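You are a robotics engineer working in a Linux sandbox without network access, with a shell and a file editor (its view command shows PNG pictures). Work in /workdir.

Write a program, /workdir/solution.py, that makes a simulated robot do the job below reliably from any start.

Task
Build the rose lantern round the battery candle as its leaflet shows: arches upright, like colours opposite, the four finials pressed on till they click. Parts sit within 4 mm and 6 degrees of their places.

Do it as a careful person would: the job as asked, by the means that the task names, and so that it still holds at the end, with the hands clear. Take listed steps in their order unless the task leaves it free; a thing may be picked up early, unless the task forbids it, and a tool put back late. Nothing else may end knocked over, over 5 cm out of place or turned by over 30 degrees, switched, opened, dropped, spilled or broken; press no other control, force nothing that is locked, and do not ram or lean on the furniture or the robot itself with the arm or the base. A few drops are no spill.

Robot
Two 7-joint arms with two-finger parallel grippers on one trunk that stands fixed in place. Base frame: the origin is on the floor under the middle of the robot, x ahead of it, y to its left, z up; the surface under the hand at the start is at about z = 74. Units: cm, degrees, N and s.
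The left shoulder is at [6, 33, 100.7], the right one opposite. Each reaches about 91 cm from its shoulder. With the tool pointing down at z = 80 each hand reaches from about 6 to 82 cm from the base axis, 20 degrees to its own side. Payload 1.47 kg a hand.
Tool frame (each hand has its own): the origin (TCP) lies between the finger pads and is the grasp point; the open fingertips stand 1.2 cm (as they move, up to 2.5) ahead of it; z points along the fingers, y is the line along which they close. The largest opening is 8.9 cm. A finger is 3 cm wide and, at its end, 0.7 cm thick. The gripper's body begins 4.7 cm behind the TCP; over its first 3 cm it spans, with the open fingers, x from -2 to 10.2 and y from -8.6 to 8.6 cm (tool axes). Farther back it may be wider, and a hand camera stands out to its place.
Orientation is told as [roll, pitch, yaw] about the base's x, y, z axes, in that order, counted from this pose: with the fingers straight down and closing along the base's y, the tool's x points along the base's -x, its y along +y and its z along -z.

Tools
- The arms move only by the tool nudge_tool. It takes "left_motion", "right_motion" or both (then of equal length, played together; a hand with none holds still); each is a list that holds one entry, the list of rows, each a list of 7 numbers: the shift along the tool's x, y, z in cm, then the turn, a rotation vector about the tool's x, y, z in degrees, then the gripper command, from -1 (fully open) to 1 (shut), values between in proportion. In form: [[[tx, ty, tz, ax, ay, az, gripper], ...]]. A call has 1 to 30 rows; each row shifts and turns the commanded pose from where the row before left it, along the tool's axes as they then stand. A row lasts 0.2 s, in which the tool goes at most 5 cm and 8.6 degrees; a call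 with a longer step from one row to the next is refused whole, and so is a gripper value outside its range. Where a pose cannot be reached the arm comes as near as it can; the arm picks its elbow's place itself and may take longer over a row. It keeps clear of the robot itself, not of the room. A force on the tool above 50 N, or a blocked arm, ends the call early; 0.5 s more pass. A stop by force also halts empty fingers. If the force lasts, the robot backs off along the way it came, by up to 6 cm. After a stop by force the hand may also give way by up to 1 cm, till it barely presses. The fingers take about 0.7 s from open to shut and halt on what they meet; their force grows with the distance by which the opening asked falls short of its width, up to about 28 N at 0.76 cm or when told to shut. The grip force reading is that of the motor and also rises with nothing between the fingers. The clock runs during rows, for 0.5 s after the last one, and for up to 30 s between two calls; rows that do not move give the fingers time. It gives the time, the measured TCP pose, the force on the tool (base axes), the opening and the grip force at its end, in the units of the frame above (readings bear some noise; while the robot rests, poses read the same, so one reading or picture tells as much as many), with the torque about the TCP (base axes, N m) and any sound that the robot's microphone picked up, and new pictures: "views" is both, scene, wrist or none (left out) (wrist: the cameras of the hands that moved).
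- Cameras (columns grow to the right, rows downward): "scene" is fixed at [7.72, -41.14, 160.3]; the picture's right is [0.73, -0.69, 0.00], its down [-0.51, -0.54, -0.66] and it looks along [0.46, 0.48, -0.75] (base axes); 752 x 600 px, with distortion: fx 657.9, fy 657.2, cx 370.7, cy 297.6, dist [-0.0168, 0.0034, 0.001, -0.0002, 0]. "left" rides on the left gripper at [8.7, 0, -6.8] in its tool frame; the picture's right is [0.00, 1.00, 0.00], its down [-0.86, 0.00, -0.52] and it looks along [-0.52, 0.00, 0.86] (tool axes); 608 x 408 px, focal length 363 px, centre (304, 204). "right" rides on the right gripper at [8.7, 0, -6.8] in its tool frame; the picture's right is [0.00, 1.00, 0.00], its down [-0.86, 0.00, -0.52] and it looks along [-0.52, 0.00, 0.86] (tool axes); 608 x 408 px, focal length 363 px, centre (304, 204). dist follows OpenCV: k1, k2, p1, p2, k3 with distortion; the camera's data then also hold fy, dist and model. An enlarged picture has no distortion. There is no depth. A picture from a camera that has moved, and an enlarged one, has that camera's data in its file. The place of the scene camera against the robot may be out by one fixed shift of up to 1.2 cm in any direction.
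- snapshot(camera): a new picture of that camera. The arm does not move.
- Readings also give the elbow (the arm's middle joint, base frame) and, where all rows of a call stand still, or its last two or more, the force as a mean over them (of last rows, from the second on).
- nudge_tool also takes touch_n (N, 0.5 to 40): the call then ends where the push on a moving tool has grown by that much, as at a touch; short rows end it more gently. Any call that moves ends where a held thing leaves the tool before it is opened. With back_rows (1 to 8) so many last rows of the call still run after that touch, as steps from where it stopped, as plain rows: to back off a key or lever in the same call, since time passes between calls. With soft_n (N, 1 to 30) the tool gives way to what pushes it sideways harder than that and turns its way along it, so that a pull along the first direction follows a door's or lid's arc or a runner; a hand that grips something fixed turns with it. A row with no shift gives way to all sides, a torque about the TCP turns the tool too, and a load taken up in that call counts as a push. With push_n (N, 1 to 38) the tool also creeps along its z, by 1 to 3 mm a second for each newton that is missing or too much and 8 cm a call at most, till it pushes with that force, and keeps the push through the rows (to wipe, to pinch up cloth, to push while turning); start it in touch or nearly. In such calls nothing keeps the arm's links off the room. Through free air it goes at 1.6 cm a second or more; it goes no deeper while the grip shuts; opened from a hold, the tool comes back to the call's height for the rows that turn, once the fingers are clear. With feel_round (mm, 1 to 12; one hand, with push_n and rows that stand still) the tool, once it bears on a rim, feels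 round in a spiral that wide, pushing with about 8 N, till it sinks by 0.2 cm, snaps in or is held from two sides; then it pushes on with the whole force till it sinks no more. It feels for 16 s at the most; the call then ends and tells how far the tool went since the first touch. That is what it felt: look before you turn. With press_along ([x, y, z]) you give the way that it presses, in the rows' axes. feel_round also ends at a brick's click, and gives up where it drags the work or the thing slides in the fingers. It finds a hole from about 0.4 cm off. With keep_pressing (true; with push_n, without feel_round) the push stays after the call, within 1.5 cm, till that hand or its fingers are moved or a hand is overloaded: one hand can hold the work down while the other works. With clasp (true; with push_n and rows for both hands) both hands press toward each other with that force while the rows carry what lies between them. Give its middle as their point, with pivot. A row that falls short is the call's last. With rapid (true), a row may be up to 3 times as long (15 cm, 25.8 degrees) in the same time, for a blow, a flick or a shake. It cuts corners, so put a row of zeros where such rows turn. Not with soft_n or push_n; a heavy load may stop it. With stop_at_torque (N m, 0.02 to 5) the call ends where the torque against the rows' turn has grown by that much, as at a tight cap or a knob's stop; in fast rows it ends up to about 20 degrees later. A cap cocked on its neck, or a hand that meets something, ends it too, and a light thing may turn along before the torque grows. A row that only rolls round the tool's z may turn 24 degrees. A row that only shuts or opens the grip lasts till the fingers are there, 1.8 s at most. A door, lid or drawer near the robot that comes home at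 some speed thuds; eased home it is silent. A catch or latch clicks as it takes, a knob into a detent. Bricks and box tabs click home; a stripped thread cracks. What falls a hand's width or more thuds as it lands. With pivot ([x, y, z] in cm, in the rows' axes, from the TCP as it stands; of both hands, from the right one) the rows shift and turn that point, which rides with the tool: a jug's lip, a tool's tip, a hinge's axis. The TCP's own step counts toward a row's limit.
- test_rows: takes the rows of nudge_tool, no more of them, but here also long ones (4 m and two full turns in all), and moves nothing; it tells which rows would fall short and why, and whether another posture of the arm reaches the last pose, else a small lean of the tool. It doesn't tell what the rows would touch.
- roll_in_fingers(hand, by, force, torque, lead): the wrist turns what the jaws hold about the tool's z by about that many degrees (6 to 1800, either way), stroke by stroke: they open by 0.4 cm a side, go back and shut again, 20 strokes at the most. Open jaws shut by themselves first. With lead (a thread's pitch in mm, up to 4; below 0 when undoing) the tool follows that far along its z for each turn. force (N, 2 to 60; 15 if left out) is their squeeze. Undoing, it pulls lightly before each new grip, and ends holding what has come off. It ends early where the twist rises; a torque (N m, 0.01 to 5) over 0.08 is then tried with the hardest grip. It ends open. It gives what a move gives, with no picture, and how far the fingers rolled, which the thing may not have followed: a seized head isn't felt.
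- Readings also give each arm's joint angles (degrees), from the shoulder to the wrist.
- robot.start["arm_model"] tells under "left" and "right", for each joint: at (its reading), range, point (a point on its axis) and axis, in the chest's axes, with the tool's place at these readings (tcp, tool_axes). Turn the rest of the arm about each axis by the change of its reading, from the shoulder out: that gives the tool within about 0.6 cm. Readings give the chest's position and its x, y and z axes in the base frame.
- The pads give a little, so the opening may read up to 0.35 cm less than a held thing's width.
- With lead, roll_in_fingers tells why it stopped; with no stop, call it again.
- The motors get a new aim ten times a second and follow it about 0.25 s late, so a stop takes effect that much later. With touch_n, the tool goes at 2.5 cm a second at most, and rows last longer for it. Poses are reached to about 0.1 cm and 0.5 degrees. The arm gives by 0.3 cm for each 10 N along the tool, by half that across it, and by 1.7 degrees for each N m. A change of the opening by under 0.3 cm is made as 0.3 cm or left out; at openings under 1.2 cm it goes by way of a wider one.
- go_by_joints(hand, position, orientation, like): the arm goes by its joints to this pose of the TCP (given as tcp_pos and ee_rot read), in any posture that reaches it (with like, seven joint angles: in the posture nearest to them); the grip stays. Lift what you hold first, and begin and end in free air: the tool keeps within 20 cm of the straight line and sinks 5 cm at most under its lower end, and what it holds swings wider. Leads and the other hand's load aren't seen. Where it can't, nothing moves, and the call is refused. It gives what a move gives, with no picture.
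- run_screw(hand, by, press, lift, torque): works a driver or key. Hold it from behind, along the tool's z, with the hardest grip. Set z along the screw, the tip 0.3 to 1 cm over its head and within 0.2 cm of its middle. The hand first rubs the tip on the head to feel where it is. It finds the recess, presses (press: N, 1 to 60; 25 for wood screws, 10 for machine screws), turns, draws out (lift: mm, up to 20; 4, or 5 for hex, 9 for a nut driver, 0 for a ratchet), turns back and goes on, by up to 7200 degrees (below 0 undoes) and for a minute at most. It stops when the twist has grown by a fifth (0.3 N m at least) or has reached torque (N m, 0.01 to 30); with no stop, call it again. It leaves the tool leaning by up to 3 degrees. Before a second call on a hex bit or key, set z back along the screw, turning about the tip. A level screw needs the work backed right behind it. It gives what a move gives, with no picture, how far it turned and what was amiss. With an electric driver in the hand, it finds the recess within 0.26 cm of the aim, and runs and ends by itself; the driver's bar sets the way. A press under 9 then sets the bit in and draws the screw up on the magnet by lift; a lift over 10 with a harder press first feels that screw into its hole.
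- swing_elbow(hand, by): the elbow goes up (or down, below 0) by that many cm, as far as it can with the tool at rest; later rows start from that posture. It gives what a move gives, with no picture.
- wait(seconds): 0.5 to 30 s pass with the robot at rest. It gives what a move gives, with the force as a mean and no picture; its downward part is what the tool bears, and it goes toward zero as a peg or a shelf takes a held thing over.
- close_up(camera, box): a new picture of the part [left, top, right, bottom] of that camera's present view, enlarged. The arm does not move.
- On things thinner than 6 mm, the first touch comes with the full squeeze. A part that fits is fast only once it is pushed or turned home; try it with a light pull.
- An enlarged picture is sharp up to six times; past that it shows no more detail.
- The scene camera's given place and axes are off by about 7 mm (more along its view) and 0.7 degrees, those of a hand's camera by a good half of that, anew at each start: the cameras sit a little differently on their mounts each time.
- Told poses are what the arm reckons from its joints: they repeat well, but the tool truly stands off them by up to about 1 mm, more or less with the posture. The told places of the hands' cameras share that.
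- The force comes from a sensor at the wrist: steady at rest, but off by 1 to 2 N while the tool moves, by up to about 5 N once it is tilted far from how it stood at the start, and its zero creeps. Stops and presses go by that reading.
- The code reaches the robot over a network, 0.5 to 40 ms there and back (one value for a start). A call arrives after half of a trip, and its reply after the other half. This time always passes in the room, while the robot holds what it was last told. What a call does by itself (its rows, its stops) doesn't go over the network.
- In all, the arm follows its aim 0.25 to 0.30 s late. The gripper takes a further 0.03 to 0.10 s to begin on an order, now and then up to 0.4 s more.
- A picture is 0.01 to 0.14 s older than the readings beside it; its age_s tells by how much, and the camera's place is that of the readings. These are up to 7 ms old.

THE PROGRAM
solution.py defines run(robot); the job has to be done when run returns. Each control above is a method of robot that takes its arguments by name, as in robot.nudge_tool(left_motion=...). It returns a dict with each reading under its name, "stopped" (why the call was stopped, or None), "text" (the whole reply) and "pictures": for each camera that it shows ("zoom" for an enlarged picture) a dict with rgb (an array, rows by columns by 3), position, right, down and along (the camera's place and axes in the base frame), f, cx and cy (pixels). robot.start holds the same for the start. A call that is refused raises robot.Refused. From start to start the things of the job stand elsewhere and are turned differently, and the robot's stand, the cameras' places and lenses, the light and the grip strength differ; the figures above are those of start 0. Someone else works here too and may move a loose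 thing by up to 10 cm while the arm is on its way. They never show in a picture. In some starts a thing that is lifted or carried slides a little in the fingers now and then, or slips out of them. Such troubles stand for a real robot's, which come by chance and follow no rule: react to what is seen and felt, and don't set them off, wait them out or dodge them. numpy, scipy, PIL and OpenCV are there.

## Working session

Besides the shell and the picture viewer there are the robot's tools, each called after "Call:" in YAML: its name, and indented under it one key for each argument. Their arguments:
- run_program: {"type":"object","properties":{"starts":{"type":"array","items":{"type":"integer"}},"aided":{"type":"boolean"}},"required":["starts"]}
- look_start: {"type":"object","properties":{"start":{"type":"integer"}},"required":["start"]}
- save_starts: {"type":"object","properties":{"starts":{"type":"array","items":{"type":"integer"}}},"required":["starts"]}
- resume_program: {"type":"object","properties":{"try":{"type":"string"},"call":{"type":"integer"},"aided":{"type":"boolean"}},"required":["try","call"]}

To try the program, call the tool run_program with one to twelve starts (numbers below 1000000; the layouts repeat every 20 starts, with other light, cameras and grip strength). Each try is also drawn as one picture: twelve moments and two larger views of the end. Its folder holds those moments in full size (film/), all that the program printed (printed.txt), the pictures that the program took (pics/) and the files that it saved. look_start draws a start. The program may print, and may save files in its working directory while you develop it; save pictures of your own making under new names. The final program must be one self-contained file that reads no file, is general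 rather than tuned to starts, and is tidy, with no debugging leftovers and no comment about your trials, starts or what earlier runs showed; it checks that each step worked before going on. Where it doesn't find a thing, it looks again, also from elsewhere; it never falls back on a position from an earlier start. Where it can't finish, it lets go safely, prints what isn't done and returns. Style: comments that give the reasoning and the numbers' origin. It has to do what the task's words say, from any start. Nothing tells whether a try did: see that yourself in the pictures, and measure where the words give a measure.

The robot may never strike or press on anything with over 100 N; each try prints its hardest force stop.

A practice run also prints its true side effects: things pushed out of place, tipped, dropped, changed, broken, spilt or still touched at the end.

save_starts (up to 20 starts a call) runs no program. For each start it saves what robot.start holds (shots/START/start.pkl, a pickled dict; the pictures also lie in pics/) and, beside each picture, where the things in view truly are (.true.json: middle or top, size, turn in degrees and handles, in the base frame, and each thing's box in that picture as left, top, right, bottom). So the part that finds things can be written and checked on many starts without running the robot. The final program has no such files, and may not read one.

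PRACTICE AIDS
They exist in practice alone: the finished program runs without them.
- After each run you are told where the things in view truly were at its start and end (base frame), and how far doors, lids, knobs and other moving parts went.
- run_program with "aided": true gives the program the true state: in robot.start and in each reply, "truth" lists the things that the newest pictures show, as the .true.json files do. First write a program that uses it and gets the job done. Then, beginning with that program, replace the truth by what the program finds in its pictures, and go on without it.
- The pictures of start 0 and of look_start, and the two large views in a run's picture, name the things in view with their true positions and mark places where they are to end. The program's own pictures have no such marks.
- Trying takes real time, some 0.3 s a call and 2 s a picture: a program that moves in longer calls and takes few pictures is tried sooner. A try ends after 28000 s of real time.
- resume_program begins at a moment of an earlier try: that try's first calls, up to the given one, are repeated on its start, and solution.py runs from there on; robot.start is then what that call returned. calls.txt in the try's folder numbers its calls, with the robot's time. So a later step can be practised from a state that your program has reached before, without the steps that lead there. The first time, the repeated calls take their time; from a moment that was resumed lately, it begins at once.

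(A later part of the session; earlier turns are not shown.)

Call:
run_program:
  starts: [300,301,302,303,304,305,306,307,308,309,310,311]

```text
start 300: the program ran to its end; ended at 972 s after 508 calls; force stops 0; side effects: none; picture: runs/042_start300/film.png
truly, at the start (base frame, cm): lantern plinth middle [50.5, -1.0, 75.2], turned -173.0 degrees; grooved post middle [50.0, 12.0, 81.3], turned -90.0 degrees; red window panel middle [50.2, 22.0, 79.5], turned -90.0 degrees; grooved post middle [55.0, 12.0, 81.3], turned -90.0 degrees; green window panel middle [55.2, 22.0, 79.5], turned -90.0 degrees; grooved post middle [60.0, 12.0, 81.3], turned -90.0 degrees; red window panel middle [60.2, 22.0, 79.5], turned -90.0 degrees; grooved post middle [65.0, 12.0, 81.3], turned -90.0 degrees; green window panel middle [65.2, 22.0, 79.5], turned -90.0 degrees; lantern crown middle [62.0, -21.8, 75.6], turned -90.0 degrees; battery candle middle [60.2, -33.3, 76.3], turned -43.0 degrees; finial middle [41.1, -23.7, 74.8], turned 119.0 degrees; finial middle [52.5, -22.8, 75.2], turned 160.0 degrees; finial middle [53.7, -31.9, 75.2], turned 35.0 degrees; finial middle [48.9, -30.6, 75.2], turned 65.0 degrees; lantern parts tray middle [58.0, -25.3, 74.6], turned -90.0 degrees
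truly, at the end (base frame, cm): lantern plinth middle [50.5, -1.0, 75.2], turned -173.0 degrees; grooved post middle [55.6, -4.9, 81.5], turned -173.0 degrees; red window panel middle [51.2, -5.5, 81.3], turned 8.0 degrees; grooved post middle [46.7, -6.1, 81.5], turned -83.0 degrees; green window panel middle [55.0, -0.5, 81.3], turned -83.0 degrees; grooved post middle [54.4, 4.0, 81.5], turned -173.0 degrees; red window panel middle [50.0, 3.5, 81.3], turned 7.0 degrees; grooved post middle [45.5, 2.9, 81.5], turned -83.0 degrees; green window panel middle [46.1, -1.7, 81.3], turned -83.0 degrees; lantern crown middle [50.5, -1.0, 86.8], turned -82.0 degrees; battery candle middle [50.6, -1.0, 77.8], turned 84.0 degrees; finial middle [54.4, 4.0, 88.5], turned 93.0 degrees; finial middle [46.7, -6.1, 88.5], turned 55.0 degrees; finial middle [55.6, -4.9, 88.5], turned 22.0 degrees; finial middle [45.5, 2.8, 88.5], turned 86.0 degrees; folded cream t-shirt middle [55.5, -50.4, 77.1], turned -89.0 degrees
Done: the lantern is built.

start 301: the program ran to its end; ended at 1057 s after 555 calls; force stops 0; side effects: none; picture: runs/042_start301/film.png
truly, at the start (base frame, cm): lantern plinth middle [56.1, -1.5, 75.2], turned 174.0 degrees; grooved post middle [50.0, 12.0, 81.3], turned -90.0 degrees; red window panel middle [50.2, 22.0, 79.5], turned -90.0 degrees; grooved post middle [55.0, 12.0, 81.3], turned -90.0 degrees; green window panel middle [55.2, 22.0, 79.5], turned -90.0 degrees; grooved post middle [60.0, 12.0, 81.3], turned -90.0 degrees; red window panel middle [60.2, 22.0, 79.5], turned -90.0 degrees; grooved post middle [65.0, 12.0, 81.3], turned -90.0 degrees; green window panel middle [65.2, 22.0, 79.5], turned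 -90.0 degrees; lantern crown middle [62.0, -21.8, 75.6], turned -90.0 degrees; battery candle middle [48.3, -34.0, 76.3], turned 150.0 degrees; finial middle [37.8, -17.3, 74.8], turned 144.0 degrees; finial middle [53.3, -22.8, 75.2], turned 69.0 degrees; finial middle [54.4, -31.0, 75.2], turned -90.0 degrees; finial middle [68.5, -34.0, 75.2], turned 157.0 degrees; lantern parts tray middle [58.0, -25.3, 74.6], turned -90.0 degrees
truly, at the end (base frame, cm): lantern plinth middle [56.1, -1.4, 75.2], turned 174.0 degrees; grooved post middle [60.1, -6.3, 81.5], turned -96.0 degrees; red window panel middle [56.6, 3.0, 81.3], turned -5.0 degrees; grooved post middle [52.1, 3.5, 81.5], turned -96.0 degrees; green window panel middle [60.6, -1.9, 81.3], turned -96.0 degrees; grooved post middle [61.0, 2.6, 81.5], turned -95.0 degrees; red window panel middle [55.7, -5.9, 81.3], turned -5.0 degrees; grooved post middle [51.2, -5.4, 81.5], turned -95.0 degrees; green window panel middle [51.6, -1.0, 81.3], turned -95.0 degrees; lantern crown middle [56.1, -1.4, 86.8], turned -95.0 degrees; battery candle middle [56.1, -1.4, 77.8], turned 175.0 degrees; finial middle [52.1, 3.5, 88.5], turned 85.0 degrees; finial middle [61.0, 2.6, 88.5], turned 70.0 degrees; finial middle [51.2, -5.4, 88.5], turned 10.0 degrees; finial middle [60.1, -6.3, 88.5], turned 100.0 degrees; folded cream t-shirt middle [55.5, -50.4, 77.1], turned -89.0 degrees
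Looking again: the finial isn't where it was seen.
Done: the lantern is built.

start 302: the program ran to its end; ended at 1151 s after 588 calls; force stops 0; side effects: none; picture: runs/042_start302/film.png
truly, at the start (base frame, cm): lantern plinth middle [51.2, -7.8, 75.2], turned -28.0 degrees; grooved post middle [50.0, 7.0, 81.3], turned -90.0 degrees; red window panel middle [50.2, 17.0, 79.5], turned -90.0 degrees; grooved post middle [55.0, 7.0, 81.3], turned -90.0 degrees; green window panel middle [55.2, 17.0, 79.5], turned -90.0 degrees; grooved post middle [60.0, 7.0, 81.3], turned -90.0 degrees; red window panel middle [60.2, 17.0, 79.5], turned -90.0 degrees; grooved post middle [65.0, 7.0, 81.3], turned -90.0 degrees; green window panel middle [65.2, 17.0, 79.5], turned -90.0 degrees; lantern crown middle [62.0, -26.8, 75.6], turned -90.0 degrees; battery candle middle [59.3, -38.7, 76.3], turned -112.0 degrees; finial middle [48.0, -21.9, 75.2], turned 21.0 degrees; finial middle [54.7, -40.2, 75.2], turned 65.0 degrees; finial middle [66.7, -39.2, 75.2], turned 104.0 degrees; finial middle [47.5, -32.1, 75.2], turned 6.0 degrees; lantern parts tray middle [58.0, -30.3, 74.6], turned -90.0 degrees
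truly, at the end (base frame, cm): lantern plinth middle [51.1, -7.9, 75.2], turned -28.0 degrees; grooved post middle [49.2, -1.8, 81.5], turned -117.0 degrees; red window panel middle [55.1, -9.9, 81.3], turned -118.0 degrees; grooved post middle [53.0, -13.9, 81.5], turned -118.0 degrees; green window panel middle [53.3, -3.9, 81.3], turned -28.0 degrees; grooved post middle [45.1, -9.8, 81.5], turned -28.0 degrees; red window panel middle [47.2, -5.8, 81.3], turned -117.0 degrees; grooved post middle [57.2, -6.0, 81.5], turned -118.0 degrees; green window panel middle [49.1, -11.9, 81.3], turned -28.0 degrees; lantern crown middle [51.2, -7.9, 86.8], turned -27.0 degrees; battery candle middle [51.2, -7.8, 77.8], turned -81.0 degrees; finial middle [57.2, -6.0, 88.5], turned 17.0 degrees; finial middle [45.1, -9.8, 88.5], turned -74.0 degrees; finial middle [53.0, -13.9, 88.5], turned -67.0 degrees; finial middle [49.2, -1.8, 88.5], turned 78.0 degrees; folded cream t-shirt middle [55.5, -55.4, 77.1], turned -89.0 degrees
Looking again: the finial isn't where it was seen.
Done: the lantern is built.

start 303: the program ran to its end; ended at 995 s after 519 calls; force stops 0; side effects: none; picture: runs/042_start303/film.png
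truly, at the start (base frame, cm): lantern plinth middle [57.5, -3.4, 75.2], turned -107.0 degrees; grooved post middle [55.2, 12.4, 81.3], turned -94.0 degrees; red window panel middle [56.1, 22.4, 79.5], turned -94.0 degrees; grooved post middle [60.1, 12.1, 81.3], turned -94.0 degrees; green window panel middle [61.1, 22.0, 79.5], turned -94.0 degrees; grooved post middle [65.1, 11.7, 81.3], turned -94.0 degrees; red window panel middle [66.1, 21.6, 79.5], turned -94.0 degrees; grooved post middle [70.1, 11.3, 81.3], turned -94.0 degrees; green window panel middle [71.1, 21.2, 79.5], turned -94.0 degrees; lantern crown middle [67.0, -21.8, 75.6], turned -90.0 degrees; battery candle middle [61.0, -33.9, 76.3], turned -152.0 degrees; finial middle [43.1, -15.6, 74.8], turned 100.0 degrees; finial middle [55.0, -33.9, 75.2], turned 156.0 degrees; finial middle [70.6, -33.9, 75.2], turned -169.0 degrees; finial middle [52.5, -20.6, 75.2], turned -52.0 degrees; lantern parts tray middle [63.0, -25.3, 74.6], turned -90.0 degrees
truly, at the end (base frame, cm): lantern plinth middle [57.6, -3.4, 75.2], turned -107.0 degrees; grooved post middle [60.5, -9.0, 81.5], turned -107.0 degrees; red window panel middle [61.9, -4.7, 81.3], turned -107.0 degrees; grooved post middle [63.2, -0.4, 81.5], turned -107.0 degrees; green window panel middle [58.9, 0.9, 81.3], turned -17.0 degrees; grooved post middle [54.6, 2.2, 81.5], turned -107.0 degrees; red window panel middle [53.3, -2.0, 81.3], turned -107.0 degrees; grooved post middle [51.9, -6.4, 81.5], turned -107.0 degrees; green window panel middle [56.3, -7.7, 81.3], turned -17.0 degrees; lantern crown middle [57.6, -3.4, 86.8], turned -108.0 degrees; battery candle middle [57.6, -3.3, 77.8], turned -20.0 degrees; finial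 middle [54.6, 2.2, 88.5], turned 74.0 degrees; finial middle [60.5, -9.0, 88.5], turned -123.0 degrees; finial middle [52.0, -6.4, 88.5], turned -63.0 degrees; finial middle [63.2, -0.4, 88.5], turned -2.0 degrees; folded cream t-shirt middle [60.5, -50.4, 77.1], turned -89.0 degrees
Done: the lantern is built.

start 304: the program ran to its end; ended at 1004 s after 531 calls; force stops 0; side effects: none; picture: runs/042_start304/film.png
truly, at the start (base frame, cm): lantern plinth middle [66.9, 2.3, 75.2], turned -157.0 degrees; grooved post middle [55.0, 17.0, 81.3], turned -90.0 degrees; red window panel middle [55.2, 27.0, 79.5], turned -90.0 degrees; grooved post middle [60.0, 17.0, 81.3], turned -90.0 degrees; green window panel middle [60.2, 27.0, 79.5], turned -90.0 degrees; grooved post middle [65.0, 17.0, 81.3], turned -90.0 degrees; red window panel middle [65.2, 27.0, 79.5], turned -90.0 degrees; grooved post middle [70.0, 17.0, 81.3], turned -90.0 degrees; green window panel middle [70.2, 27.0, 79.5], turned -90.0 degrees; lantern crown middle [67.0, -16.8, 75.6], turned -90.0 degrees; battery candle middle [67.0, -27.5, 76.3], turned -90.0 degrees; finial middle [39.7, -8.8, 74.8], turned 85.0 degrees; finial middle [57.6, -22.7, 75.2], turned -13.0 degrees; finial middle [52.3, -25.2, 75.2], turned 0.0 degrees; finial middle [56.4, -13.5, 75.2], turned -54.0 degrees; panel rack middle [62.5, 23.0, 75.0], turned -90.0 degrees
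truly, at the end (base frame, cm): lantern plinth middle [66.9, 2.3, 75.2], turned -157.0 degrees; grooved post middle [72.8, -0.1, 81.5], turned -157.0 degrees; red window panel middle [65.2, 6.5, 81.3], turned 23.0 degrees; grooved post middle [64.5, -3.6, 81.5], turned -157.0 degrees; green window panel middle [62.8, 0.6, 81.3], turned -67.0 degrees; grooved post middle [61.0, 4.7, 81.5], turned -157.0 degrees; red window panel middle [68.7, -1.9, 81.3], turned 23.0 degrees; grooved post middle [69.3, 8.2, 81.5], turned -67.0 degrees; green window panel middle [71.1, 4.1, 81.3], turned -67.0 degrees; lantern crown middle [66.9, 2.3, 86.8], turned -67.0 degrees; battery candle middle [67.0, 2.3, 77.8], turned -157.0 degrees; finial middle [64.5, -3.6, 88.5], turned -66.0 degrees; finial middle [69.3, 8.2, 88.5], turned -82.0 degrees; finial middle [72.8, 0.0, 88.5], turned -22.0 degrees; finial middle [61.0, 4.7, 88.5], turned -84.0 degrees; folded cream t-shirt middle [60.5, -45.4, 77.1], turned -89.0 degrees
Done: the lantern is built.

start 305: the program ran to its end; ended at 999 s after 517 calls; force stops 0; side effects: none; picture: runs/042_start305/film.png
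truly, at the start (base frame, cm): lantern plinth middle [51.1, -2.8, 75.2], turned 4.0 degrees; grooved post middle [50.0, 12.0, 81.3], turned -90.0 degrees; red window panel middle [50.2, 22.0, 79.5], turned -90.0 degrees; grooved post middle [55.0, 12.0, 81.3], turned -90.0 degrees; green window panel middle [55.2, 22.0, 79.5], turned -90.0 degrees; grooved post middle [60.0, 12.0, 81.3], turned -90.0 degrees; red window panel middle [60.2, 22.0, 79.5], turned -90.0 degrees; grooved post middle [65.0, 12.0, 81.3], turned -90.0 degrees; green window panel middle [65.2, 22.0, 79.5], turned -90.0 degrees; lantern crown middle [62.0, -21.8, 75.6], turned -90.0 degrees; battery candle middle [56.5, -32.1, 76.3], turned -1.0 degrees; finial middle [38.7, -23.6, 74.8], turned -147.0 degrees; finial middle [50.5, -22.8, 75.6], turned -90.0 degrees; finial middle [69.0, -31.6, 75.2], turned 46.0 degrees; finial middle [47.5, -19.1, 75.2], turned 5.0 degrees; panel rack middle [57.5, 18.0, 75.0], turned -90.0 degrees
truly, at the end (base frame, cm): lantern plinth middle [51.2, -2.7, 75.2], turned 3.0 degrees; grooved post middle [46.9, -7.5, 81.5], turned -177.0 degrees; red window panel middle [51.5, -7.2, 81.3], turned 3.0 degrees; grooved post middle [55.4, 2.0, 81.5], turned -87.0 degrees; green window panel middle [55.7, -2.4, 81.3], turned -87.0 degrees; grooved post middle [55.9, -6.9, 81.5], turned -177.0 degrees; red window panel middle [51.0, 1.8, 81.3], turned 4.0 degrees; grooved post middle [46.5, 1.5, 81.5], turned -87.0 degrees; green window panel middle [46.7, -3.0, 81.3], turned -87.0 degrees; lantern crown middle [51.2, -2.7, 86.8], turned -87.0 degrees; battery candle middle [51.2, -2.7, 77.8], turned -28.0 degrees; finial middle [55.4, 2.0, 88.5], turned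 -10.0 degrees; finial middle [46.9, -7.5, 88.5], turned -57.0 degrees; finial middle [55.9, -6.9, 88.5], turned 17.0 degrees; finial middle [46.5, 1.5, 88.5], turned -80.0 degrees; folded cream t-shirt middle [55.5, -50.4, 77.1], turned -89.0 degrees
Done: the lantern is built.

start 306: the program ran to its end; ended at 1064 s after 562 calls; force stops 0; side effects: none; picture: runs/042_start306/film.png
truly, at the start (base frame, cm): lantern plinth middle [64.5, 6.6, 75.2], turned 109.0 degrees; grooved post middle [50.0, 22.0, 81.3], turned -90.0 degrees; red window panel middle [50.2, 32.0, 79.5], turned -90.0 degrees; grooved post middle [55.0, 22.0, 81.3], turned -90.0 degrees; green window panel middle [55.2, 32.0, 79.5], turned -90.0 degrees; grooved post middle [60.0, 22.0, 81.3], turned -90.0 degrees; red window panel middle [60.2, 32.0, 79.5], turned -90.0 degrees; grooved post middle [65.0, 22.0, 81.3], turned -90.0 degrees; green window panel middle [65.2, 32.0, 79.5], turned -90.0 degrees; lantern crown middle [62.0, -11.8, 75.6], turned -90.0 degrees; battery candle middle [63.4, -24.2, 76.3], turned 159.0 degrees; finial middle [39.6, -8.7, 74.8], turned 4.0 degrees; finial middle [55.8, -24.8, 75.2], turned 84.0 degrees; finial middle [47.4, -8.7, 75.2], turned -28.0 degrees; finial middle [49.1, -21.4, 75.2], turned -1.0 degrees; lantern parts tray middle [58.0, -15.3, 74.6], turned -90.0 degrees
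truly, at the end (base frame, cm): lantern plinth middle [64.5, 6.6, 75.2], turned 108.0 degrees; grooved post middle [70.2, 3.8, 81.5], turned -72.0 degrees; red window panel middle [65.9, 2.3, 81.3], turned 18.0 degrees; grooved post middle [58.8, 9.5, 81.5], turned -72.0 degrees; green window panel middle [60.2, 5.1, 81.3], turned -72.0 degrees; grooved post middle [61.6, 0.9, 81.5], turned -162.0 degrees; red window panel middle [63.2, 10.9, 81.3], turned 18.0 degrees; grooved post middle [67.4, 12.3, 81.5], turned -72.0 degrees; green window panel middle [68.8, 8.1, 81.3], turned -72.0 degrees; lantern crown middle [64.5, 6.7, 86.8], turned -72.0 degrees; battery candle middle [64.5, 6.7, 77.8], turned 117.0 degrees; finial middle [67.4, 12.3, 88.5], turned 108.0 degrees; finial middle [70.2, 3.8, 88.5], turned -22.0 degrees; finial middle [61.6, 0.9, 88.5], turned -34.0 degrees; finial middle [58.8, 9.5, 88.5], turned 62.0 degrees; folded cream t-shirt middle [55.5, -40.4, 77.1], turned -89.0 degrees
Looking again: the finial isn't where it was seen.
Done: the lantern is built.

start 307: the program ran to its end; ended at 1214 s after 609 calls; force stops 0; side effects: none; picture: runs/042_start307/film.png
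truly, at the start (base frame, cm): lantern plinth middle [56.0, 1.6, 75.2], turned -35.0 degrees; grooved post middle [50.3, 17.9, 81.3], turned -95.0 degrees; red window panel middle [51.4, 27.9, 79.5], turned -95.0 degrees; grooved post middle [55.3, 17.5, 81.3], turned -95.0 degrees; green window panel middle [56.4, 27.4, 79.5], turned -95.0 degrees; grooved post middle [60.3, 17.0, 81.3], turned -95.0 degrees; red window panel middle [61.4, 27.0, 79.5], turned -95.0 degrees; grooved post middle [65.2, 16.6, 81.3], turned -95.0 degrees; green window panel middle [66.3, 26.5, 79.5], turned -95.0 degrees; lantern crown middle [62.0, -16.8, 75.6], turned -90.0 degrees; battery candle middle [51.6, -27.4, 76.3], turned -14.0 degrees; finial middle [39.6, -22.1, 74.8], turned -139.0 degrees; finial middle [50.8, -22.1, 75.2], turned -75.0 degrees; finial middle [56.6, -25.9, 75.2], turned 13.0 degrees; finial middle [68.7, -27.0, 75.2], turned 139.0 degrees; lantern parts tray middle [58.0, -20.3, 74.6], turned -90.0 degrees
truly, at the end (base frame, cm): lantern plinth middle [56.0, 1.7, 75.2], turned -35.0 degrees; grooved post middle [49.7, 0.6, 81.5], turned -126.0 degrees; red window panel middle [59.8, -0.9, 81.3], turned 55.0 degrees; grooved post middle [57.1, -4.6, 81.5], turned -125.0 degrees; green window panel middle [58.7, 5.4, 81.3], turned -35.0 degrees; grooved post middle [54.9, 8.0, 81.5], turned -125.0 degrees; red window panel middle [52.4, 4.3, 81.3], turned 54.0 degrees; grooved post middle [62.3, 2.8, 81.5], turned -125.0 degrees; green window panel middle [53.4, -2.0, 81.3], turned 145.0 degrees; lantern crown middle [56.0, 1.7, 86.8], turned -36.0 degrees; battery candle middle [56.1, 1.7, 77.8], turned -50.0 degrees; finial middle [57.1, -4.6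, 88.5], turned -49.0 degrees; finial middle [62.3, 2.8, 88.5], turned -84.0 degrees; finial middle [54.9, 8.0, 88.5], turned -20.0 degrees; folded cream t-shirt middle [55.5, -45.4, 77.1], turned -89.0 degrees; folded cream t-shirt middle [56.5, -45.0, 75.0], turned -91.0 degrees
Looking again: the green panel slipped out of the fingers.
Done: the lantern is built.

start 308: the program ran to its end; ended at 1124 s after 582 calls; force stops 0; side effects: none; picture: runs/042_start308/film.png
truly, at the start (base frame, cm): lantern plinth middle [60.7, 3.1, 75.2], turned 3.0 degrees; grooved post middle [55.0, 17.0, 81.3], turned -90.0 degrees; red window panel middle [55.2, 27.0, 79.5], turned -90.0 degrees; grooved post middle [60.0, 17.0, 81.3], turned -90.0 degrees; green window panel middle [60.2, 27.0, 79.5], turned -90.0 degrees; grooved post middle [65.0, 17.0, 81.3], turned -90.0 degrees; red window panel middle [65.2, 27.0, 79.5], turned -90.0 degrees; grooved post middle [70.0, 17.0, 81.3], turned -90.0 degrees; green window panel middle [70.2, 27.0, 79.5], turned -90.0 degrees; lantern crown middle [66.2, -15.6, 75.6], turned -91.0 degrees; battery candle middle [61.7, -25.8, 76.3], turned 26.0 degrees; finial middle [38.5, -14.0, 74.8], turned 177.0 degrees; finial middle [52.1, -24.3, 75.2], turned 94.0 degrees; finial middle [71.7, -24.2, 75.2], turned 133.0 degrees; finial middle [68.5, -27.2, 75.2], turned 120.0 degrees; lantern parts tray middle [62.1, -19.0, 74.6], turned -91.0 degrees
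truly, at the end (base frame, cm): lantern plinth middle [60.7, 3.0, 75.2], turned 3.0 degrees; grooved post middle [56.4, -1.7, 81.5], turned -87.0 degrees; red window panel middle [65.2, 3.3, 81.3], turned -87.0 degrees; grooved post middle [65.4, -1.2, 81.5], turned -88.0 degrees; green window panel middle [61.0, -1.4, 81.3], turned 3.0 degrees; grooved post middle [64.9, 7.8, 81.5], turned -87.0 degrees; red window panel middle [56.2, 2.8, 81.3], turned -87.0 degrees; grooved post middle [56.0, 7.3, 81.5], turned -87.0 degrees; green window panel middle [60.5, 7.6, 81.3], turned 3.0 degrees; lantern crown middle [60.6, 3.1, 86.8], turned -87.0 degrees; battery candle middle [60.7, 3.1, 77.8], turned 2.0 degrees; finial middle [56.4, -1.7, 88.5], turned -27.0 degrees; finial middle [65.4, -1.2, 88.5], turned 16.0 degrees; finial middle [64.9, 7.8, 88.5], turned -102.0 degrees; finial middle [56.0, 7.3, 88.5], turned -73.0 degrees; folded cream t-shirt middle [60.5, -45.5, 77.1], turned -89.0 degrees
Looking again: the finial isn't where it was seen.
Done: the lantern is built.

start 309: the program ran to its end; ended at 1083 s after 442 calls; force stops 0; side effects: lamp panel1 on the floor; lamp panel2 on the floor; picture: runs/042_start309/film.png
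truly, at the start (base frame, cm): lantern plinth middle [70.1, -14.0, 75.2], turned 78.0 degrees; grooved post middle [60.0, 2.0, 81.3], turned -90.0 degrees; red window panel middle [60.2, 12.0, 79.5], turned -90.0 degrees; grooved post middle [65.0, 2.0, 81.3], turned -90.0 degrees; green window panel middle [65.2, 12.0, 79.5], turned -90.0 degrees; grooved post middle [70.0, 2.0, 81.3], turned -90.0 degrees; red window panel middle [70.2, 12.0, 79.5], turned -90.0 degrees; grooved post middle [75.0, 2.0, 81.3], turned -90.0 degrees; green window panel middle [75.2, 12.0, 79.5], turned -90.0 degrees; lantern crown middle [72.0, -31.8, 75.6], turned -90.0 degrees; battery candle middle [78.3, -44.6, 76.3], turned -146.0 degrees; finial middle [63.4, -26.1, 75.2], turned -125.0 degrees; finial middle [73.0, -42.8, 75.2], turned 15.0 degrees; finial middle [65.6, -45.0, 75.2], turned 46.0 degrees; finial middle [64.5, -41.6, 75.2], turned 26.0 degrees; panel rack middle [67.5, 8.0, 75.0], turned -90.0 degrees
truly, at the end (base frame, cm): lantern plinth middle [70.0, -14.0, 75.2], turned 78.0 degrees; grooved post middle [73.6, -19.3, 81.5], turned -102.0 degrees; red window panel middle [65.6, -13.0, 81.3], turned -102.0 degrees; grooved post middle [64.7, -17.4, 81.5], turned -102.0 degrees; green window panel middle [10.2, -55.7, 0.1], turned -62.0 degrees; grooved post middle [75.3, -10.5, 81.5], turned -102.0 degrees; red window panel middle [25.2, -47.2, 0.1], turned -43.0 degrees; grooved post middle [66.5, -8.6, 81.5], turned -102.0 degrees; green window panel middle [75.2, 12.0, 79.5], turned -90.0 degrees; lantern crown middle [72.0, -31.8, 75.6], turned -90.0 degrees; battery candle middle [70.0, -13.9, 77.8], turned -128.0 degrees; finial middle [63.2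, -26.0, 75.2], turned 144.0 degrees; finial middle [73.0, -42.6, 75.2], turned 105.0 degrees; finial middle [65.6, -44.7, 75.2], turned 92.0 degrees; finial middle [64.6, -41.4, 75.2], turned 71.0 degrees
Looking again: the red panel slipped out of the fingers.
Looking again: the red panel slipped out of the fingers.
Looking again: no red panel is to be seen.
Looking again: no red panel is to be seen.
Looking again: no red panel is to be seen.
Looking again: no red panel is to be seen.
Looking again: no red panel is to be seen.
Looking again: no red panel is to be seen.
Looking again: no red panel is to be seen.
Looking again: no red panel is to be seen.
Looking again: no red panel is to be seen.
Looking again: no red panel is to be seen.
Not done: red panel, green panel, green panel, crown, finial, finial, finial, finial.

start 310: the program ran to its end; ended at 1053 s after 557 calls; force stops 0; side effects: none; picture: runs/042_start310/film.png
truly, at the start (base frame, cm): lantern plinth middle [62.8, -2.1, 75.2], turned 67.0 degrees; grooved post middle [59.5, 13.0, 81.3], turned -95.0 degrees; red window panel middle [60.6, 23.0, 79.5], turned -95.0 degrees; grooved post middle [64.5, 12.6, 81.3], turned -95.0 degrees; green window panel middle [65.6, 22.5, 79.5], turned -95.0 degrees; grooved post middle [69.5, 12.2, 81.3], turned -95.0 degrees; red window panel middle [70.6, 22.1, 79.5], turned -95.0 degrees; grooved post middle [74.5, 11.7, 81.3], turned -95.0 degrees; green window panel middle [75.5, 21.7, 79.5], turned -95.0 degrees; lantern crown middle [72.0, -21.8, 75.6], turned -90.0 degrees; battery candle middle [74.7, -34.2, 76.3], turned 101.0 degrees; finial middle [47.9, -13.1, 74.8], turned 130.0 degrees; finial middle [57.7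, -23.0, 75.2], turned -133.0 degrees; finial middle [64.3, -35.4, 75.2], turned 23.0 degrees; finial middle [59.9, -26.9, 75.2], turned 42.0 degrees; panel rack middle [67.5, 18.4, 75.0], turned -95.0 degrees
truly, at the end (base frame, cm): lantern plinth middle [62.8, -2.1, 75.2], turned 67.0 degrees; grooved post middle [65.2, -8.0, 81.5], turned -112.0 degrees; red window panel middle [67.0, -3.8, 81.3], turned -113.0 degrees; grooved post middle [60.4, 3.8, 81.5], turned -114.0 degrees; green window panel middle [64.6, 2.0, 81.3], turned -23.0 degrees; grooved post middle [56.9, -4.4, 81.5], turned -113.0 degrees; red window panel middle [58.7, -0.3, 81.3], turned -113.0 degrees; grooved post middle [68.7, 0.3, 81.5], turned -113.0 degrees; green window panel middle [61.1, -6.2, 81.3], turned -23.0 degrees; lantern crown middle [62.8, -2.1, 86.8], turned -23.0 degrees; battery candle middle [62.9, -2.1, 77.8], turned -133.0 degrees; finial middle [56.9, -4.4, 88.5], turned 39.0 degrees; finial middle [65.2, -8.0, 88.5], turned 53.0 degrees; finial middle [68.7, 0.3, 88.5], turned -69.0 degrees; finial middle [60.4, 3.8, 88.5], turned -39.0 degrees; folded cream t-shirt middle [65.5, -50.4, 77.1], turned -89.0 degrees
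Trying another way: the fingers met something on their way to the finial.
Done: the lantern is built.

start 311: the program ran to its end; ended at 1040 s after 547 calls; force stops 0; side effects: none; picture: runs/042_start311/film.png
truly, at the start (base frame, cm): lantern plinth middle [55.8, 4.7, 75.2], turned -176.0 degrees; grooved post middle [54.1, 23.2, 81.3], turned -101.0 degrees; red window panel middle [56.3, 32.9, 79.5], turned -101.0 degrees; grooved post middle [59.0, 22.2, 81.3], turned -101.0 degrees; green window panel middle [61.1, 31.9, 79.5], turned -101.0 degrees; grooved post middle [63.9, 21.2, 81.3], turned -101.0 degrees; red window panel middle [66.1, 31.0, 79.5], turned -101.0 degrees; grooved post middle [68.8, 20.2, 81.3], turned -101.0 degrees; green window panel middle [70.9, 30.0, 79.5], turned -101.0 degrees; lantern crown middle [67.0, -11.8, 75.6], turned -90.0 degrees; battery candle middle [55.6, -18.2, 76.3], turned -89.0 degrees; finial middle [41.8, -14.6, 74.8], turned 151.0 degrees; finial middle [53.0, -12.8, 75.2], turned 101.0 degrees; finial middle [73.0, -21.4, 75.2], turned 140.0 degrees; finial middle [57.9, -12.7, 75.2], turned 94.0 degrees; lantern parts tray middle [63.0, -15.3, 74.6], turned -90.0 degrees
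truly, at the end (base frame, cm): lantern plinth middle [55.8, 4.8, 75.2], turned -176.0 degrees; grooved post middle [59.9, 9.6, 81.5], turned -86.0 degrees; red window panel middle [56.2, 0.2, 81.3], turned -176.0 degrees; grooved post middle [51.0, 8.9, 81.5], turned -86.0 degrees; green window panel middle [51.3, 4.4, 81.3], turned 94.0 degrees; grooved post middle [51.6, 0.0, 81.5], turned -86.0 degrees; red window panel middle [55.5, 9.2, 81.3], turned -176.0 degrees; grooved post middle [60.6, 0.6, 81.5], turned -86.0 degrees; green window panel middle [60.3, 5.1, 81.3], turned 94.0 degrees; lantern crown middle [55.8, 4.7, 86.8], turned -86.0 degrees; battery candle middle [55.9, 4.8, 77.8], turned -115.0 degrees; finial middle [51.6, 0.0, 88.5], turned -11.0 degrees; finial middle [59.9, 9.6, 88.5], turned 79.0 degrees; finial middle [60.6, 0.6, 88.5], turned 109.0 degrees; finial middle [51.0, 8.9, 88.5], turned 90.0 degrees; folded cream t-shirt middle [60.5, -40.5, 77.1], turned -89.0 degrees
Done: the lantern is built.
```

View /workdir/runs/042_start309/film.png

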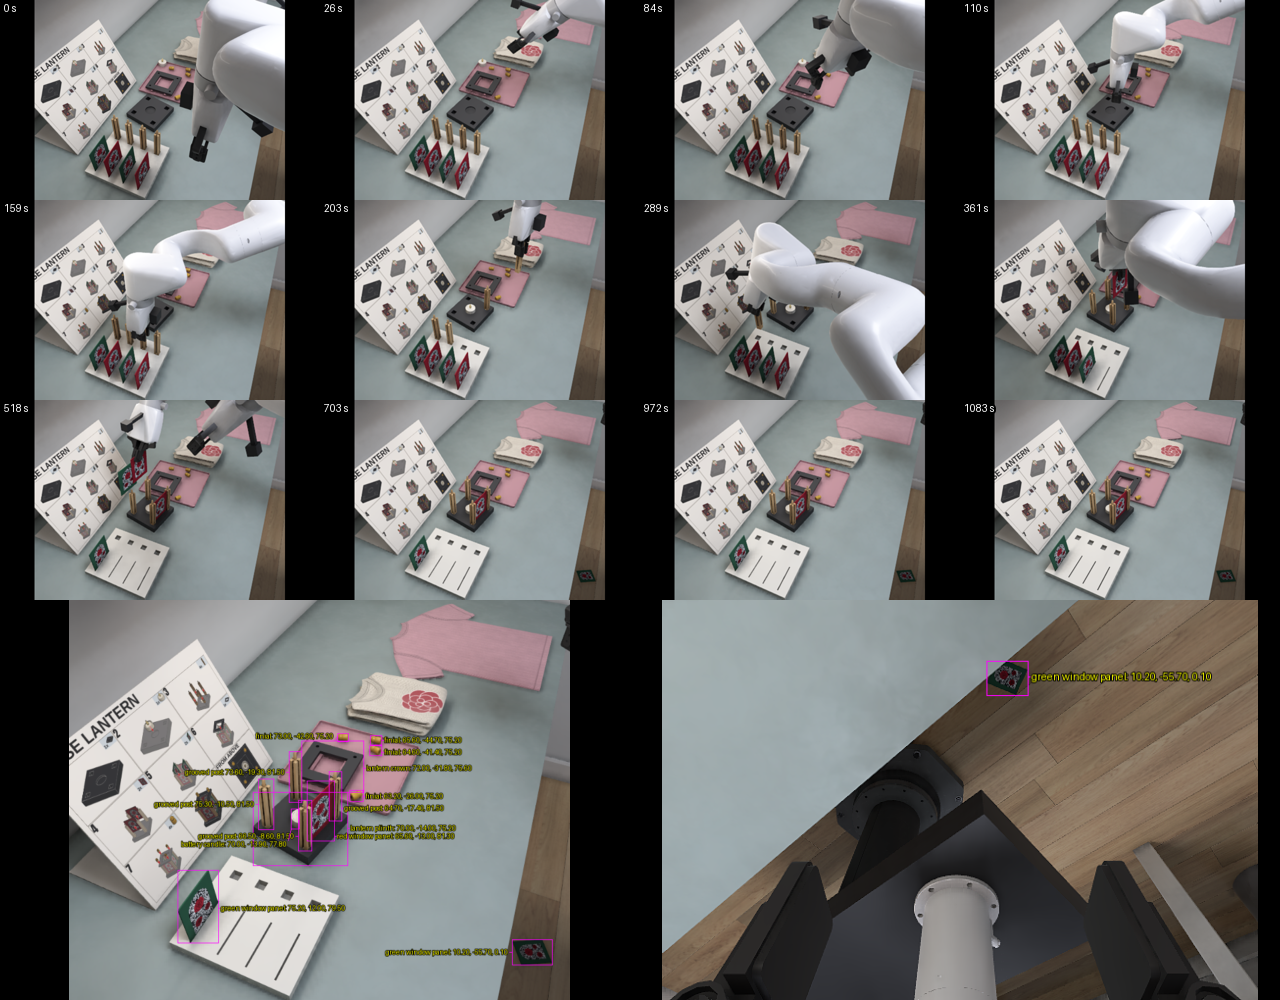

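```bash
cd /workdir; wc -l runs/042_start309/calls.txt; sed -n 150,275p runs/042_start309/calls.txt | cut -c1-200; cat dev/fp.py
```

```text
442 runs/042_start309/calls.txt
150 290.7 s snapshot
151 292.6 s nudge_tool
152 292.6 s snapshot
153 294.0 s nudge_tool
154 297.6 s nudge_tool
155 301.4 s nudge_tool
156 303.0 s nudge_tool
157 306.9 s go_by_joints
158 307.0 s snapshot
159 307.0 s close_up
160 309.4 s nudge_tool
161 309.4 s snapshot
162 309.5 s close_up
163 311.2 s nudge_tool
164 314.6 s nudge_tool
165 318.2 s nudge_tool
166 322.7 s nudge_tool
167 323.6 s nudge_tool
168 325.8 s nudge_tool
169 325.9 s close_up
170 331.8 s nudge_tool
171 334.0 s go_by_joints
172 335.8 s nudge_tool
173 339.8 s go_by_joints
174 342.0 s nudge_tool
175 342.0 s close_up
176 345.5 s nudge_tool
177 346.5 s nudge_tool
178 348.3 s nudge_tool
179 351.2 s nudge_tool
180 353.8 s nudge_tool
181 358.5 s go_by_joints
182 358.6 s snapshot
183 358.6 s close_up
184 361.1 s nudge_tool
185 361.1 s close_up
186 361.2 s close_up
187 363.9 s nudge_tool
188 367.5 s nudge_tool
189 374.1 s nudge_tool
190 374.9 s nudge_tool
191 377.8 s nudge_tool
192 378.7 s nudge_tool
193 380.5 s nudge_tool
194 380.6 s close_up
195 386.3 s go_by_joints
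196 388.2 s nudge_tool
197 389.7 s go_by_joints
198 390.6 s nudge_tool
199 390.7 s close_up
200 395.0 s nudge_tool
201 395.9 s nudge_tool
202 397.7 s nudge_tool
203 401.7 s nudge_tool
204 403.1 s nudge_tool
205 404.4 s nudge_tool
206 407.2 s go_by_joints
207 408.4 s nudge_tool
208 410.8 s go_by_joints
209 410.8 s snapshot
210 413.1 s go_by_joints
211 413.1 s snapshot
212 415.2 s nudge_tool
213 415.2 s snapshot
214 417.3 s go_by_joints
215 417.4 s snapshot
216 419.8 s go_by_joints
217 421.1 s nudge_tool
218 424.4 s go_by_joints
219 424.4 s snapshot
220 426.7 s go_by_joints
221 426.7 s snapshot
222 429.5 s nudge_tool
223 429.6 s snapshot
224 431.6 s go_by_joints
225 431.6 s snapshot
226 464.4 s go_by_joints
227 467.0 s go_by_joints
228 467.1 s close_up
229 471.0 s go_by_joints
230 471.0 s close_up
231 474.0 s nudge_tool
232 478.4 s go_by_joints
233 478.5 s close_up
234 486.6 s go_by_joints
235 488.0 s nudge_tool
236 491.4 s go_by_joints
237 494.2 s nudge_tool
238 494.2 s close_up
239 498.1 s nudge_tool
240 500.0 s nudge_tool
241 502.6 s nudge_tool
242 506.2 s nudge_tool
243 508.1 s go_by_joints
244 509.5 s nudge_tool
245 511.8 s nudge_tool
246 513.9 s go_by_joints
247 517.6 s go_by_joints
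248 517.6 s close_up
249 517.7 s close_up
250 520.0 s nudge_tool
251 520.1 s close_up
252 520.1 s close_up
253 521.9 s nudge_tool
254 522.0 s close_up
255 522.0 s close_up
256 524.4 s nudge_tool
257 526.2 s nudge_tool
258 528.7 s nudge_tool
259 531.0 s go_by_joints
260 534.8 s go_by_joints
261 537.1 s go_by_joints
262 540.7 s go_by_joints
263 540.7 s snapshot
264 542.5 s go_by_joints
265 542.5 s snapshot
266 545.3 s nudge_tool
267 545.4 s snapshot
268 547.5 s go_by_joints
269 547.5 s snapshot
270 550.9 s go_by_joints
271 552.3 s nudge_tool
272 555.8 s go_by_joints
273 555.9 s snapshot
274 557.6 s go_by_joints
275 557.6 s snapshot
"""fp.py RUN from to [cols] [width]: pictures of a final-build run by call number -> tmp/a.png"""
import sys,glob,cv2,numpy as np
d=sorted(glob.glob('/workdir/runs/%s*'%sys.argv[1]))[0]
calls=[l.split() for l in open(d+'/calls.txt') if l[0].isdigit()]
ns=[(int(c[0]),c[3]) for c in calls if c[3] in('snapshot','close_up')]
f=sorted((f for f in glob.glob(d+'/pics/*.png') if '/000_' not in f),key=lambda f:int(f.split('/')[-1].split('_')[0]))
F=dict(zip([n for n,_ in ns][::-1],f[::-1]))
if len(sys.argv)<3: print(len(ns),len(f),[n for n,k in ns if k=='snapshot']); sys.exit()
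sel=[int(a) for a in sys.argv[2].split(',')] if ',' in sys.argv[2] else [n for n in sorted(F) if int(sys.argv[2])<=n<=int(sys.argv[3])]
cols=int(sys.argv[4]) if len(sys.argv)>4 else 4; w=int(sys.argv[5]) if len(sys.argv)>5 else 456
ims=[]
for n in sel:
    n=min(F,key=lambda k:abs(k-n)); im=cv2.resize(cv2.imread(F[n]),(w,w*408//608),interpolation=cv2.INTER_AREA); cv2.putText(im,str(n),(5,20),0,.7,(0,0,255),2); ims.append(im)
ims+=[ims[0]*0]*(-len(ims)%cols)
cv2.imwrite('/workdir/tmp/a.png',np.vstack([np.hstack(ims[i:i+cols]) for i in range(0,len(ims),cols)]))
```

```bash
cd /workdir; python dev/fp.py 042_start309 194 263 5 380; ls runs/042_start309/film; cat src/b_hand.py
```

```text
00_0s.png
01_26s.png
02_84s.png
03_110s.png
04_159s.png
05_203s.png
06_289s.png
07_361s.png
08_518s.png
09_703s.png
10_972s.png
11_1083s.png


# ---------------------------------------------------------------- the hands

def goes_straight(a, b):
    """Over longer ways and turns, rows would let the elbow and wrist drift into awkward postures."""
    return np.linalg.norm(b.p - a.p) < 31 and angle_of(a.R.T @ b.R) < 14


class Hand:
    """One arm with its gripper and camera."""

    def __init__(self, cell, side):
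        self.cell, self.robot, self.side = cell, cell.robot, side
        self.sign = 1 if side == "left" else -1
        self.arm = Linkage(self.robot.start, side)
        self.aim = self.pose            # rows count from the commanded pose, which no reading tells
        self.asked = FULL_OPEN
        self.mount = np.zeros(6)        # how the camera sits off its told place and axes
        self.calibrated = False
        self.shunned = []               # (pose, radius): where the hand had no way to, or failed
        self.balance = np.ones(3)       # gains that undo the camera's colour cast
        self.load, self.hold, self.held = None, None, None    # the held part, its pose in the tool frame, its grip

    def reading(self, name):
        return np.array(self.cell.reply[f"{self.side}_{name}"], float)

    @property
    def pose(self):
        return Pose(self.reading("tcp_pos"),
                    Rotation.from_euler("xyz", self.reading("ee_rot"), degrees=True).as_matrix() @ DOWN)

    @property
    def opening(self):
        return float(self.reading("gripper_width"))

    @property
    def joints(self):
        return np.radians(self.reading("joint angles"))

    @property
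    def other(self):
        return next(hand for hand in self.cell.hands if hand is not self)

    def rows(self, poses):
        steps = [a.inverse() @ b for a, b in zip([self.aim] + poses, poses)]
        grip = float(np.clip(1 - 2 * self.asked / FULL_OPEN, -1, 1))
        return {f"{self.side}_motion": [[[*map(float, s.p), *map(float, np.degrees(to_rotvec(s.R))), grip]
                                         for s in steps]]}

    def follow(self, poses, **options):
        """Runs through the poses; true if a touch ended it."""
        for i in range(0, len(poses), 30):
            part = poses[i:i + 30]
            reply = self.cell.note(self.robot.nudge_tool(**self.rows(part), **options))
            if self.arrive(reply, part[-1], "touch_n" in options):
                return True
        return False

    def arrive(self, reply, goal, may_touch=False):
        """Takes stock after a move: is the part still there, and did the hand get where it should?"""
        now, stopped = self.pose, reply["stopped"]
        # Several times the stated 0.1 cm and 0.5 degrees.
        short = np.linalg.norm(now.p - goal.p) > 0.7 or angle_of(now.R.T @ goal.R) > 2.5
        # Poses are met to about 0.3 mm; leaning the belief toward the reading wears off any fixed offset.
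        self.aim = now if stopped or short else \
            Pose(goal.p + 0.4 * (now.p - goal.p), goal.R @ from_rotvec(0.4 * to_rotvec(goal.R.T @ now.R)))
        if self.load and (self.opening < 0.4 * self.held.width or "left the" in (stopped or "")):
            part, self.load = self.load, None
            raise Dropped(f"the {part.name} slipped out of the fingers")
        if stopped and not may_touch:
            raise Trouble(f"the {self.side} hand was stopped ({stopped})")
        if short and not stopped:
            raise NoWay(f"the {self.side} hand doesn't reach so far")
        return bool(stopped)

    def go(self, goal, step=2.0, **options):
        return self.follow(between(self.aim, goal, step), **options)

    def swing(self, goal, q):
        angles = Rotation.from_matrix(goal.R @ DOWN).as_euler("xyz", degrees=True)
        reply = self.robot.go_by_joints(hand=self.side, position=goal.p.tolist(), orientation=angles.tolist(),
                                        like=np.degrees(q).tolist())
        self.arrive(self.cell.note(reply), goal)

    def shift(self, by, step=2.0, **options):
        return self.go(self.aim.moved(by), step, **options)

    def bear(self, poses):
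        """Runs through poses that lie inside the work. The arm is a spring of about 10 N a cm, so it falls short."""
        reply = self.cell.note(self.robot.nudge_tool(**self.rows(poses)))
        self.aim = self.pose if reply["stopped"] else poses[-1]
        return reply

    def press(self):
        """Presses straight down from a touch, 4 N harder in each step till it clicks, and eases off again."""
        start, idle, clicks = self.aim, self.reading("ft_force"), self.cell.clicks
        for _ in range(11):
            # Under load the arm also bends sideways, enough to tip the lantern: each step takes that back.
            goal = self.aim.moved(np.r_[0.8 * (start.p - self.pose.p)[:2], -0.4])
            stopped = self.bear(between(self.aim, goal, 0.15) + [goal])["stopped"]
            trace(self, start)
            # A push fit takes 30 N at the most; sinking by more than the bore's depth means the fingers slide.
            spent = (self.reading("ft_force") - idle)[2] > 34 or self.pose.p[2] < start.p[2] - 1.1
            if self.cell.clicks > clicks or stopped or spent:
                break
        self.bear(between(self.aim, start.at_height(self.pose.p[2]), 0.4))

    def grip(self, opening):
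        if abs(opening - self.asked) > 0.05:
            self.asked = opening
            self.cell.note(self.robot.nudge_tool(**self.rows([self.aim])))

    def balls(self, opening=None):
        """The hand and what it holds."""
        balls = hand_balls(self.opening if opening is None else opening)
        return np.vstack([balls, self.load.shape.balls_at(self.hold)]) if self.load else balls

    def whole_arm(self):
        return np.vstack([self.arm.balls(self.joints[None])[0], carried(self.balls()[::2], [self.pose])[0],
                          [[*(self.arm.shoulder - down * Z), 8] for down in range(0, 40, 8)]])    # its pedestal

    def gap_to_other(self, poses, q):
        mine = np.concatenate([self.arm.balls(q), carried(self.balls()[::2], poses)], 1)
        theirs = self.other.whole_arm()
        gaps = np.linalg.norm(mine[:, :, None, :3] - theirs[:, :3], axis=-1) - mine[:, :, None, 3] - theirs[:, 3]
        return gaps.min((1, 2))

    def is_free(self, a, b, boxes, air, margin_at):
        """Whether the hand can go from one (pose, posture) to the other."""
        if goes_straight(a[0], b[0]):
            poses = between(a[0], b[0], 1.0)
            if (clearance(carried(self.balls(), poses), boxes) < margin_at(np.array([t.p for t in poses]))).any():
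                return False
            poses = poses[::-4][::-1]
            q, strain = self.arm.solve(poses)
            if not np.isfinite(strain).all():
                return False
        else:    # the joints turn evenly; that way is only roughly known, so it needs the full air from end to end
            travel = np.abs(b[1] - a[1]) @ [70, 70, 50, 50, 30, 30, 10]    # each joint's lever on the hand
            u = np.linspace(0, 1, int(travel / 2) + 3)[:, None]
            q = a[1] + u * (b[1] - a[1])
            p, R = self.arm.forward(q)[:2]
            way, poses = unit(b[0].p - a[0].p), [Pose(*pose) for pose in zip(p, R)]
            aside = np.linalg.norm(p - p[0] - np.outer((p - p[0]) @ way, way), axis=1)
            if aside.max() > 14 or p[:, 2].min() < min(p[0, 2], p[-1, 2]) - 3.5:    # the robot refuses 20 and 5
                return False
            if clearance(carried(self.balls(), poses), boxes).min() < air:
                return False
            poses, q = poses[::2], q[::2]
        gap = self.gap_to_other([a[0], *poses], np.vstack([a[1], q]))
        return clearance(self.arm.balls(q), boxes).min() > 1 and gap.min() > min(gap[0] - 0.5, 4)

    def risk(self, a, b):
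        """How much of a leg carries the part over the lantern's opening, which fingers can't get anything out of."""
        if not self.load or self.load.shape in (CANDLE, CROWN):
            return 0.0
        middle = self.hold.at(self.load.shape.middle)
        way = self.cell.plinth.pose.inverse().at(np.linspace(a.at(middle), b.at(middle), 30))
        return 0.12 * flat_distance(way[0], way[-1]) * np.maximum(6.5 - np.abs(way[:, :2]).max(1), 0).mean()

    def route(self, goal, air, refused):
        """The plainest free chain of (pose, posture) to the goal: straight there, or by way of higher, nearer poses."""
        boxes, now = self.cell.obstacles(), self.aim
        ends = clearance(carried(self.balls(), [now, goal]), boxes)

        def margin_at(p):
            """So much air all round; less only near an end that has less."""
            away = np.linalg.norm(p[:, None] - [now.p, goal.p], axis=2)
            return np.minimum((ends - 0.2 + air / 20 * np.maximum(away - 4, 0)).min(1), 0.7 * air)

        def ways_out(pose):
            inward, aside = unit(np.r_[(self.arm.shoulder - pose.p)[:2], 0]), unit(np.cross(pose.R[:, 1], Z))
            outs = [pose.moved(up * Z + near * inward) for up, near in
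                    ((4, 0), (8, 0), (14, 0), (20, 0), (26, 0), (5, 8), (14, 8), (20, 10), (14, 18), (24, 18))]
            outs += [pose.moved(4 * Z + by * aside) for by in (-11, 11)] + [backed_off(pose, by) for by in (6, 12)]
            return [out for out in outs if out.p[2] < 114]

        middle = [Pose([x, y * self.sign, 107], tool_axes(180 + yaw * self.sign, 10))
                  for x, y, yaw in ((40, 18, 0), (50, 18, 0), (45, 0, -30), (42, 35, 10))]
        round_about = [goal.moved(by + 2 * Z) for by in circle(10, 45)] if self.load else []
        poses = [now, goal, *ways_out(goal), *ways_out(now), *middle, *round_about]
        q, strain = self.arm.solve(poses)
        q[0], strain[0] = self.joints, 0
        stops, roomy = list(zip(poses, q)), clearance(carried(self.balls(), poses), boxes) > air
        # Dijkstra's search; a leg is only checked when its turn comes.
        queue, done = [(0.0, [0])], set()
        while queue and np.isfinite(strain[1]):
            cost, chain = heapq.heappop(queue)
            i = chain[-1]
            if i in done or i and (any(np.allclose([poses[k].p for k in chain[-2:]], leg, atol=1) for leg in refused)
                                   or not self.is_free(stops[chain[-2]], stops[i], boxes, air, margin_at)):
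                continue
            if i == 1:
                return [stops[k] for k in chain[1:]]
            done.add(i)
            for k in set(np.flatnonzero(np.isfinite(strain))) - done:
                if roomy[i] and roomy[k] or goes_straight(poses[i], poses[k]):
                    more = 0.5 + 0.2 * strain[k] + np.linalg.norm(q[k] - q[i]) + self.risk(poses[i], poses[k])
                    heapq.heappush(queue, (cost + more, chain + [k]))
        return []

    def travel(self, goal):
        """Near things the hand goes straight; far and round it goes by its joints, into the planned posture."""
        refused = []    # legs that the robot turned down; a way with 4 cm of air is preferred to one with 2
        while len(refused) < 5 and (chain := self.route(goal, 4, refused) or self.route(goal, 2, refused)):
            for last, (pose, q) in zip([self.aim] + [pose for pose, _ in chain], chain):
                try:
                    if goes_straight(last, pose):
                        self.go(pose, 2.5)
                    else:
                        self.swing(pose, q)
                except (self.robot.Refused, NoWay):
                    refused.append([last.p, pose.p])
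                    break
            else:
                return
        self.shunned.append((goal, 16))
        raise NoWay(f"the {self.side} hand has no free way")

    def travel_to_best(self, tools, costs):
        """Goes to the cheapest of these poses that there is a way to, and gives its index."""
        for i in np.argsort(costs)[:8]:
            if np.isfinite(costs[i]):
                with contextlib.suppress(NoWay):
                    self.travel(tools[i])
                    return i
        raise NoWay(f"the {self.side} hand has no free way")

    def rest(self):
        """Out of the other arm's way, on its own side; with a part, still over the table."""
        x, y = (42, 36) if self.load else (30, 54)
        goal = Pose([x, y * self.sign, 104], tool_axes(180 + 40 * self.sign))
        if np.linalg.norm(self.aim.p - goal.p) > 1:
            self.travel(goal)

    def look(self, points=None, most=5.0):
        """A picture, enlarged round these points as far as they all fit in (it stays sharp up to six times)."""
        tool = self.pose
        if points is None:
            return View(self.robot.snapshot(camera=self.side)["pictures"][self.side], self, self.cell.hands)
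        seen = (tool @ Pose(CAMERA_AT, CAMERA_AXES)).inverse().at(points)
        uv = np.clip(FOCAL * seen[:, :2] / np.maximum(seen[:, 2:], 1), -HALF_PICTURE, HALF_PICTURE)
        share = np.clip(((np.ptp(uv, axis=0) / 2 + 14) / HALF_PICTURE).max(), 1 / most, 1)    # 14 px: mount's error
        if share > 0.92:
            return self.look()
        middle = HALF_PICTURE + np.clip((uv.min(0) + uv.max(0)) / 2, (share - 1) * HALF_PICTURE,
                                        (1 - share) * HALF_PICTURE)
        box = np.r_[middle - share * HALF_PICTURE, middle + share * HALF_PICTURE].round().astype(int).tolist()
        return View(self.robot.close_up(camera=self.side, box=box)["pictures"]["zoom"], self, self.cell.hands)
```

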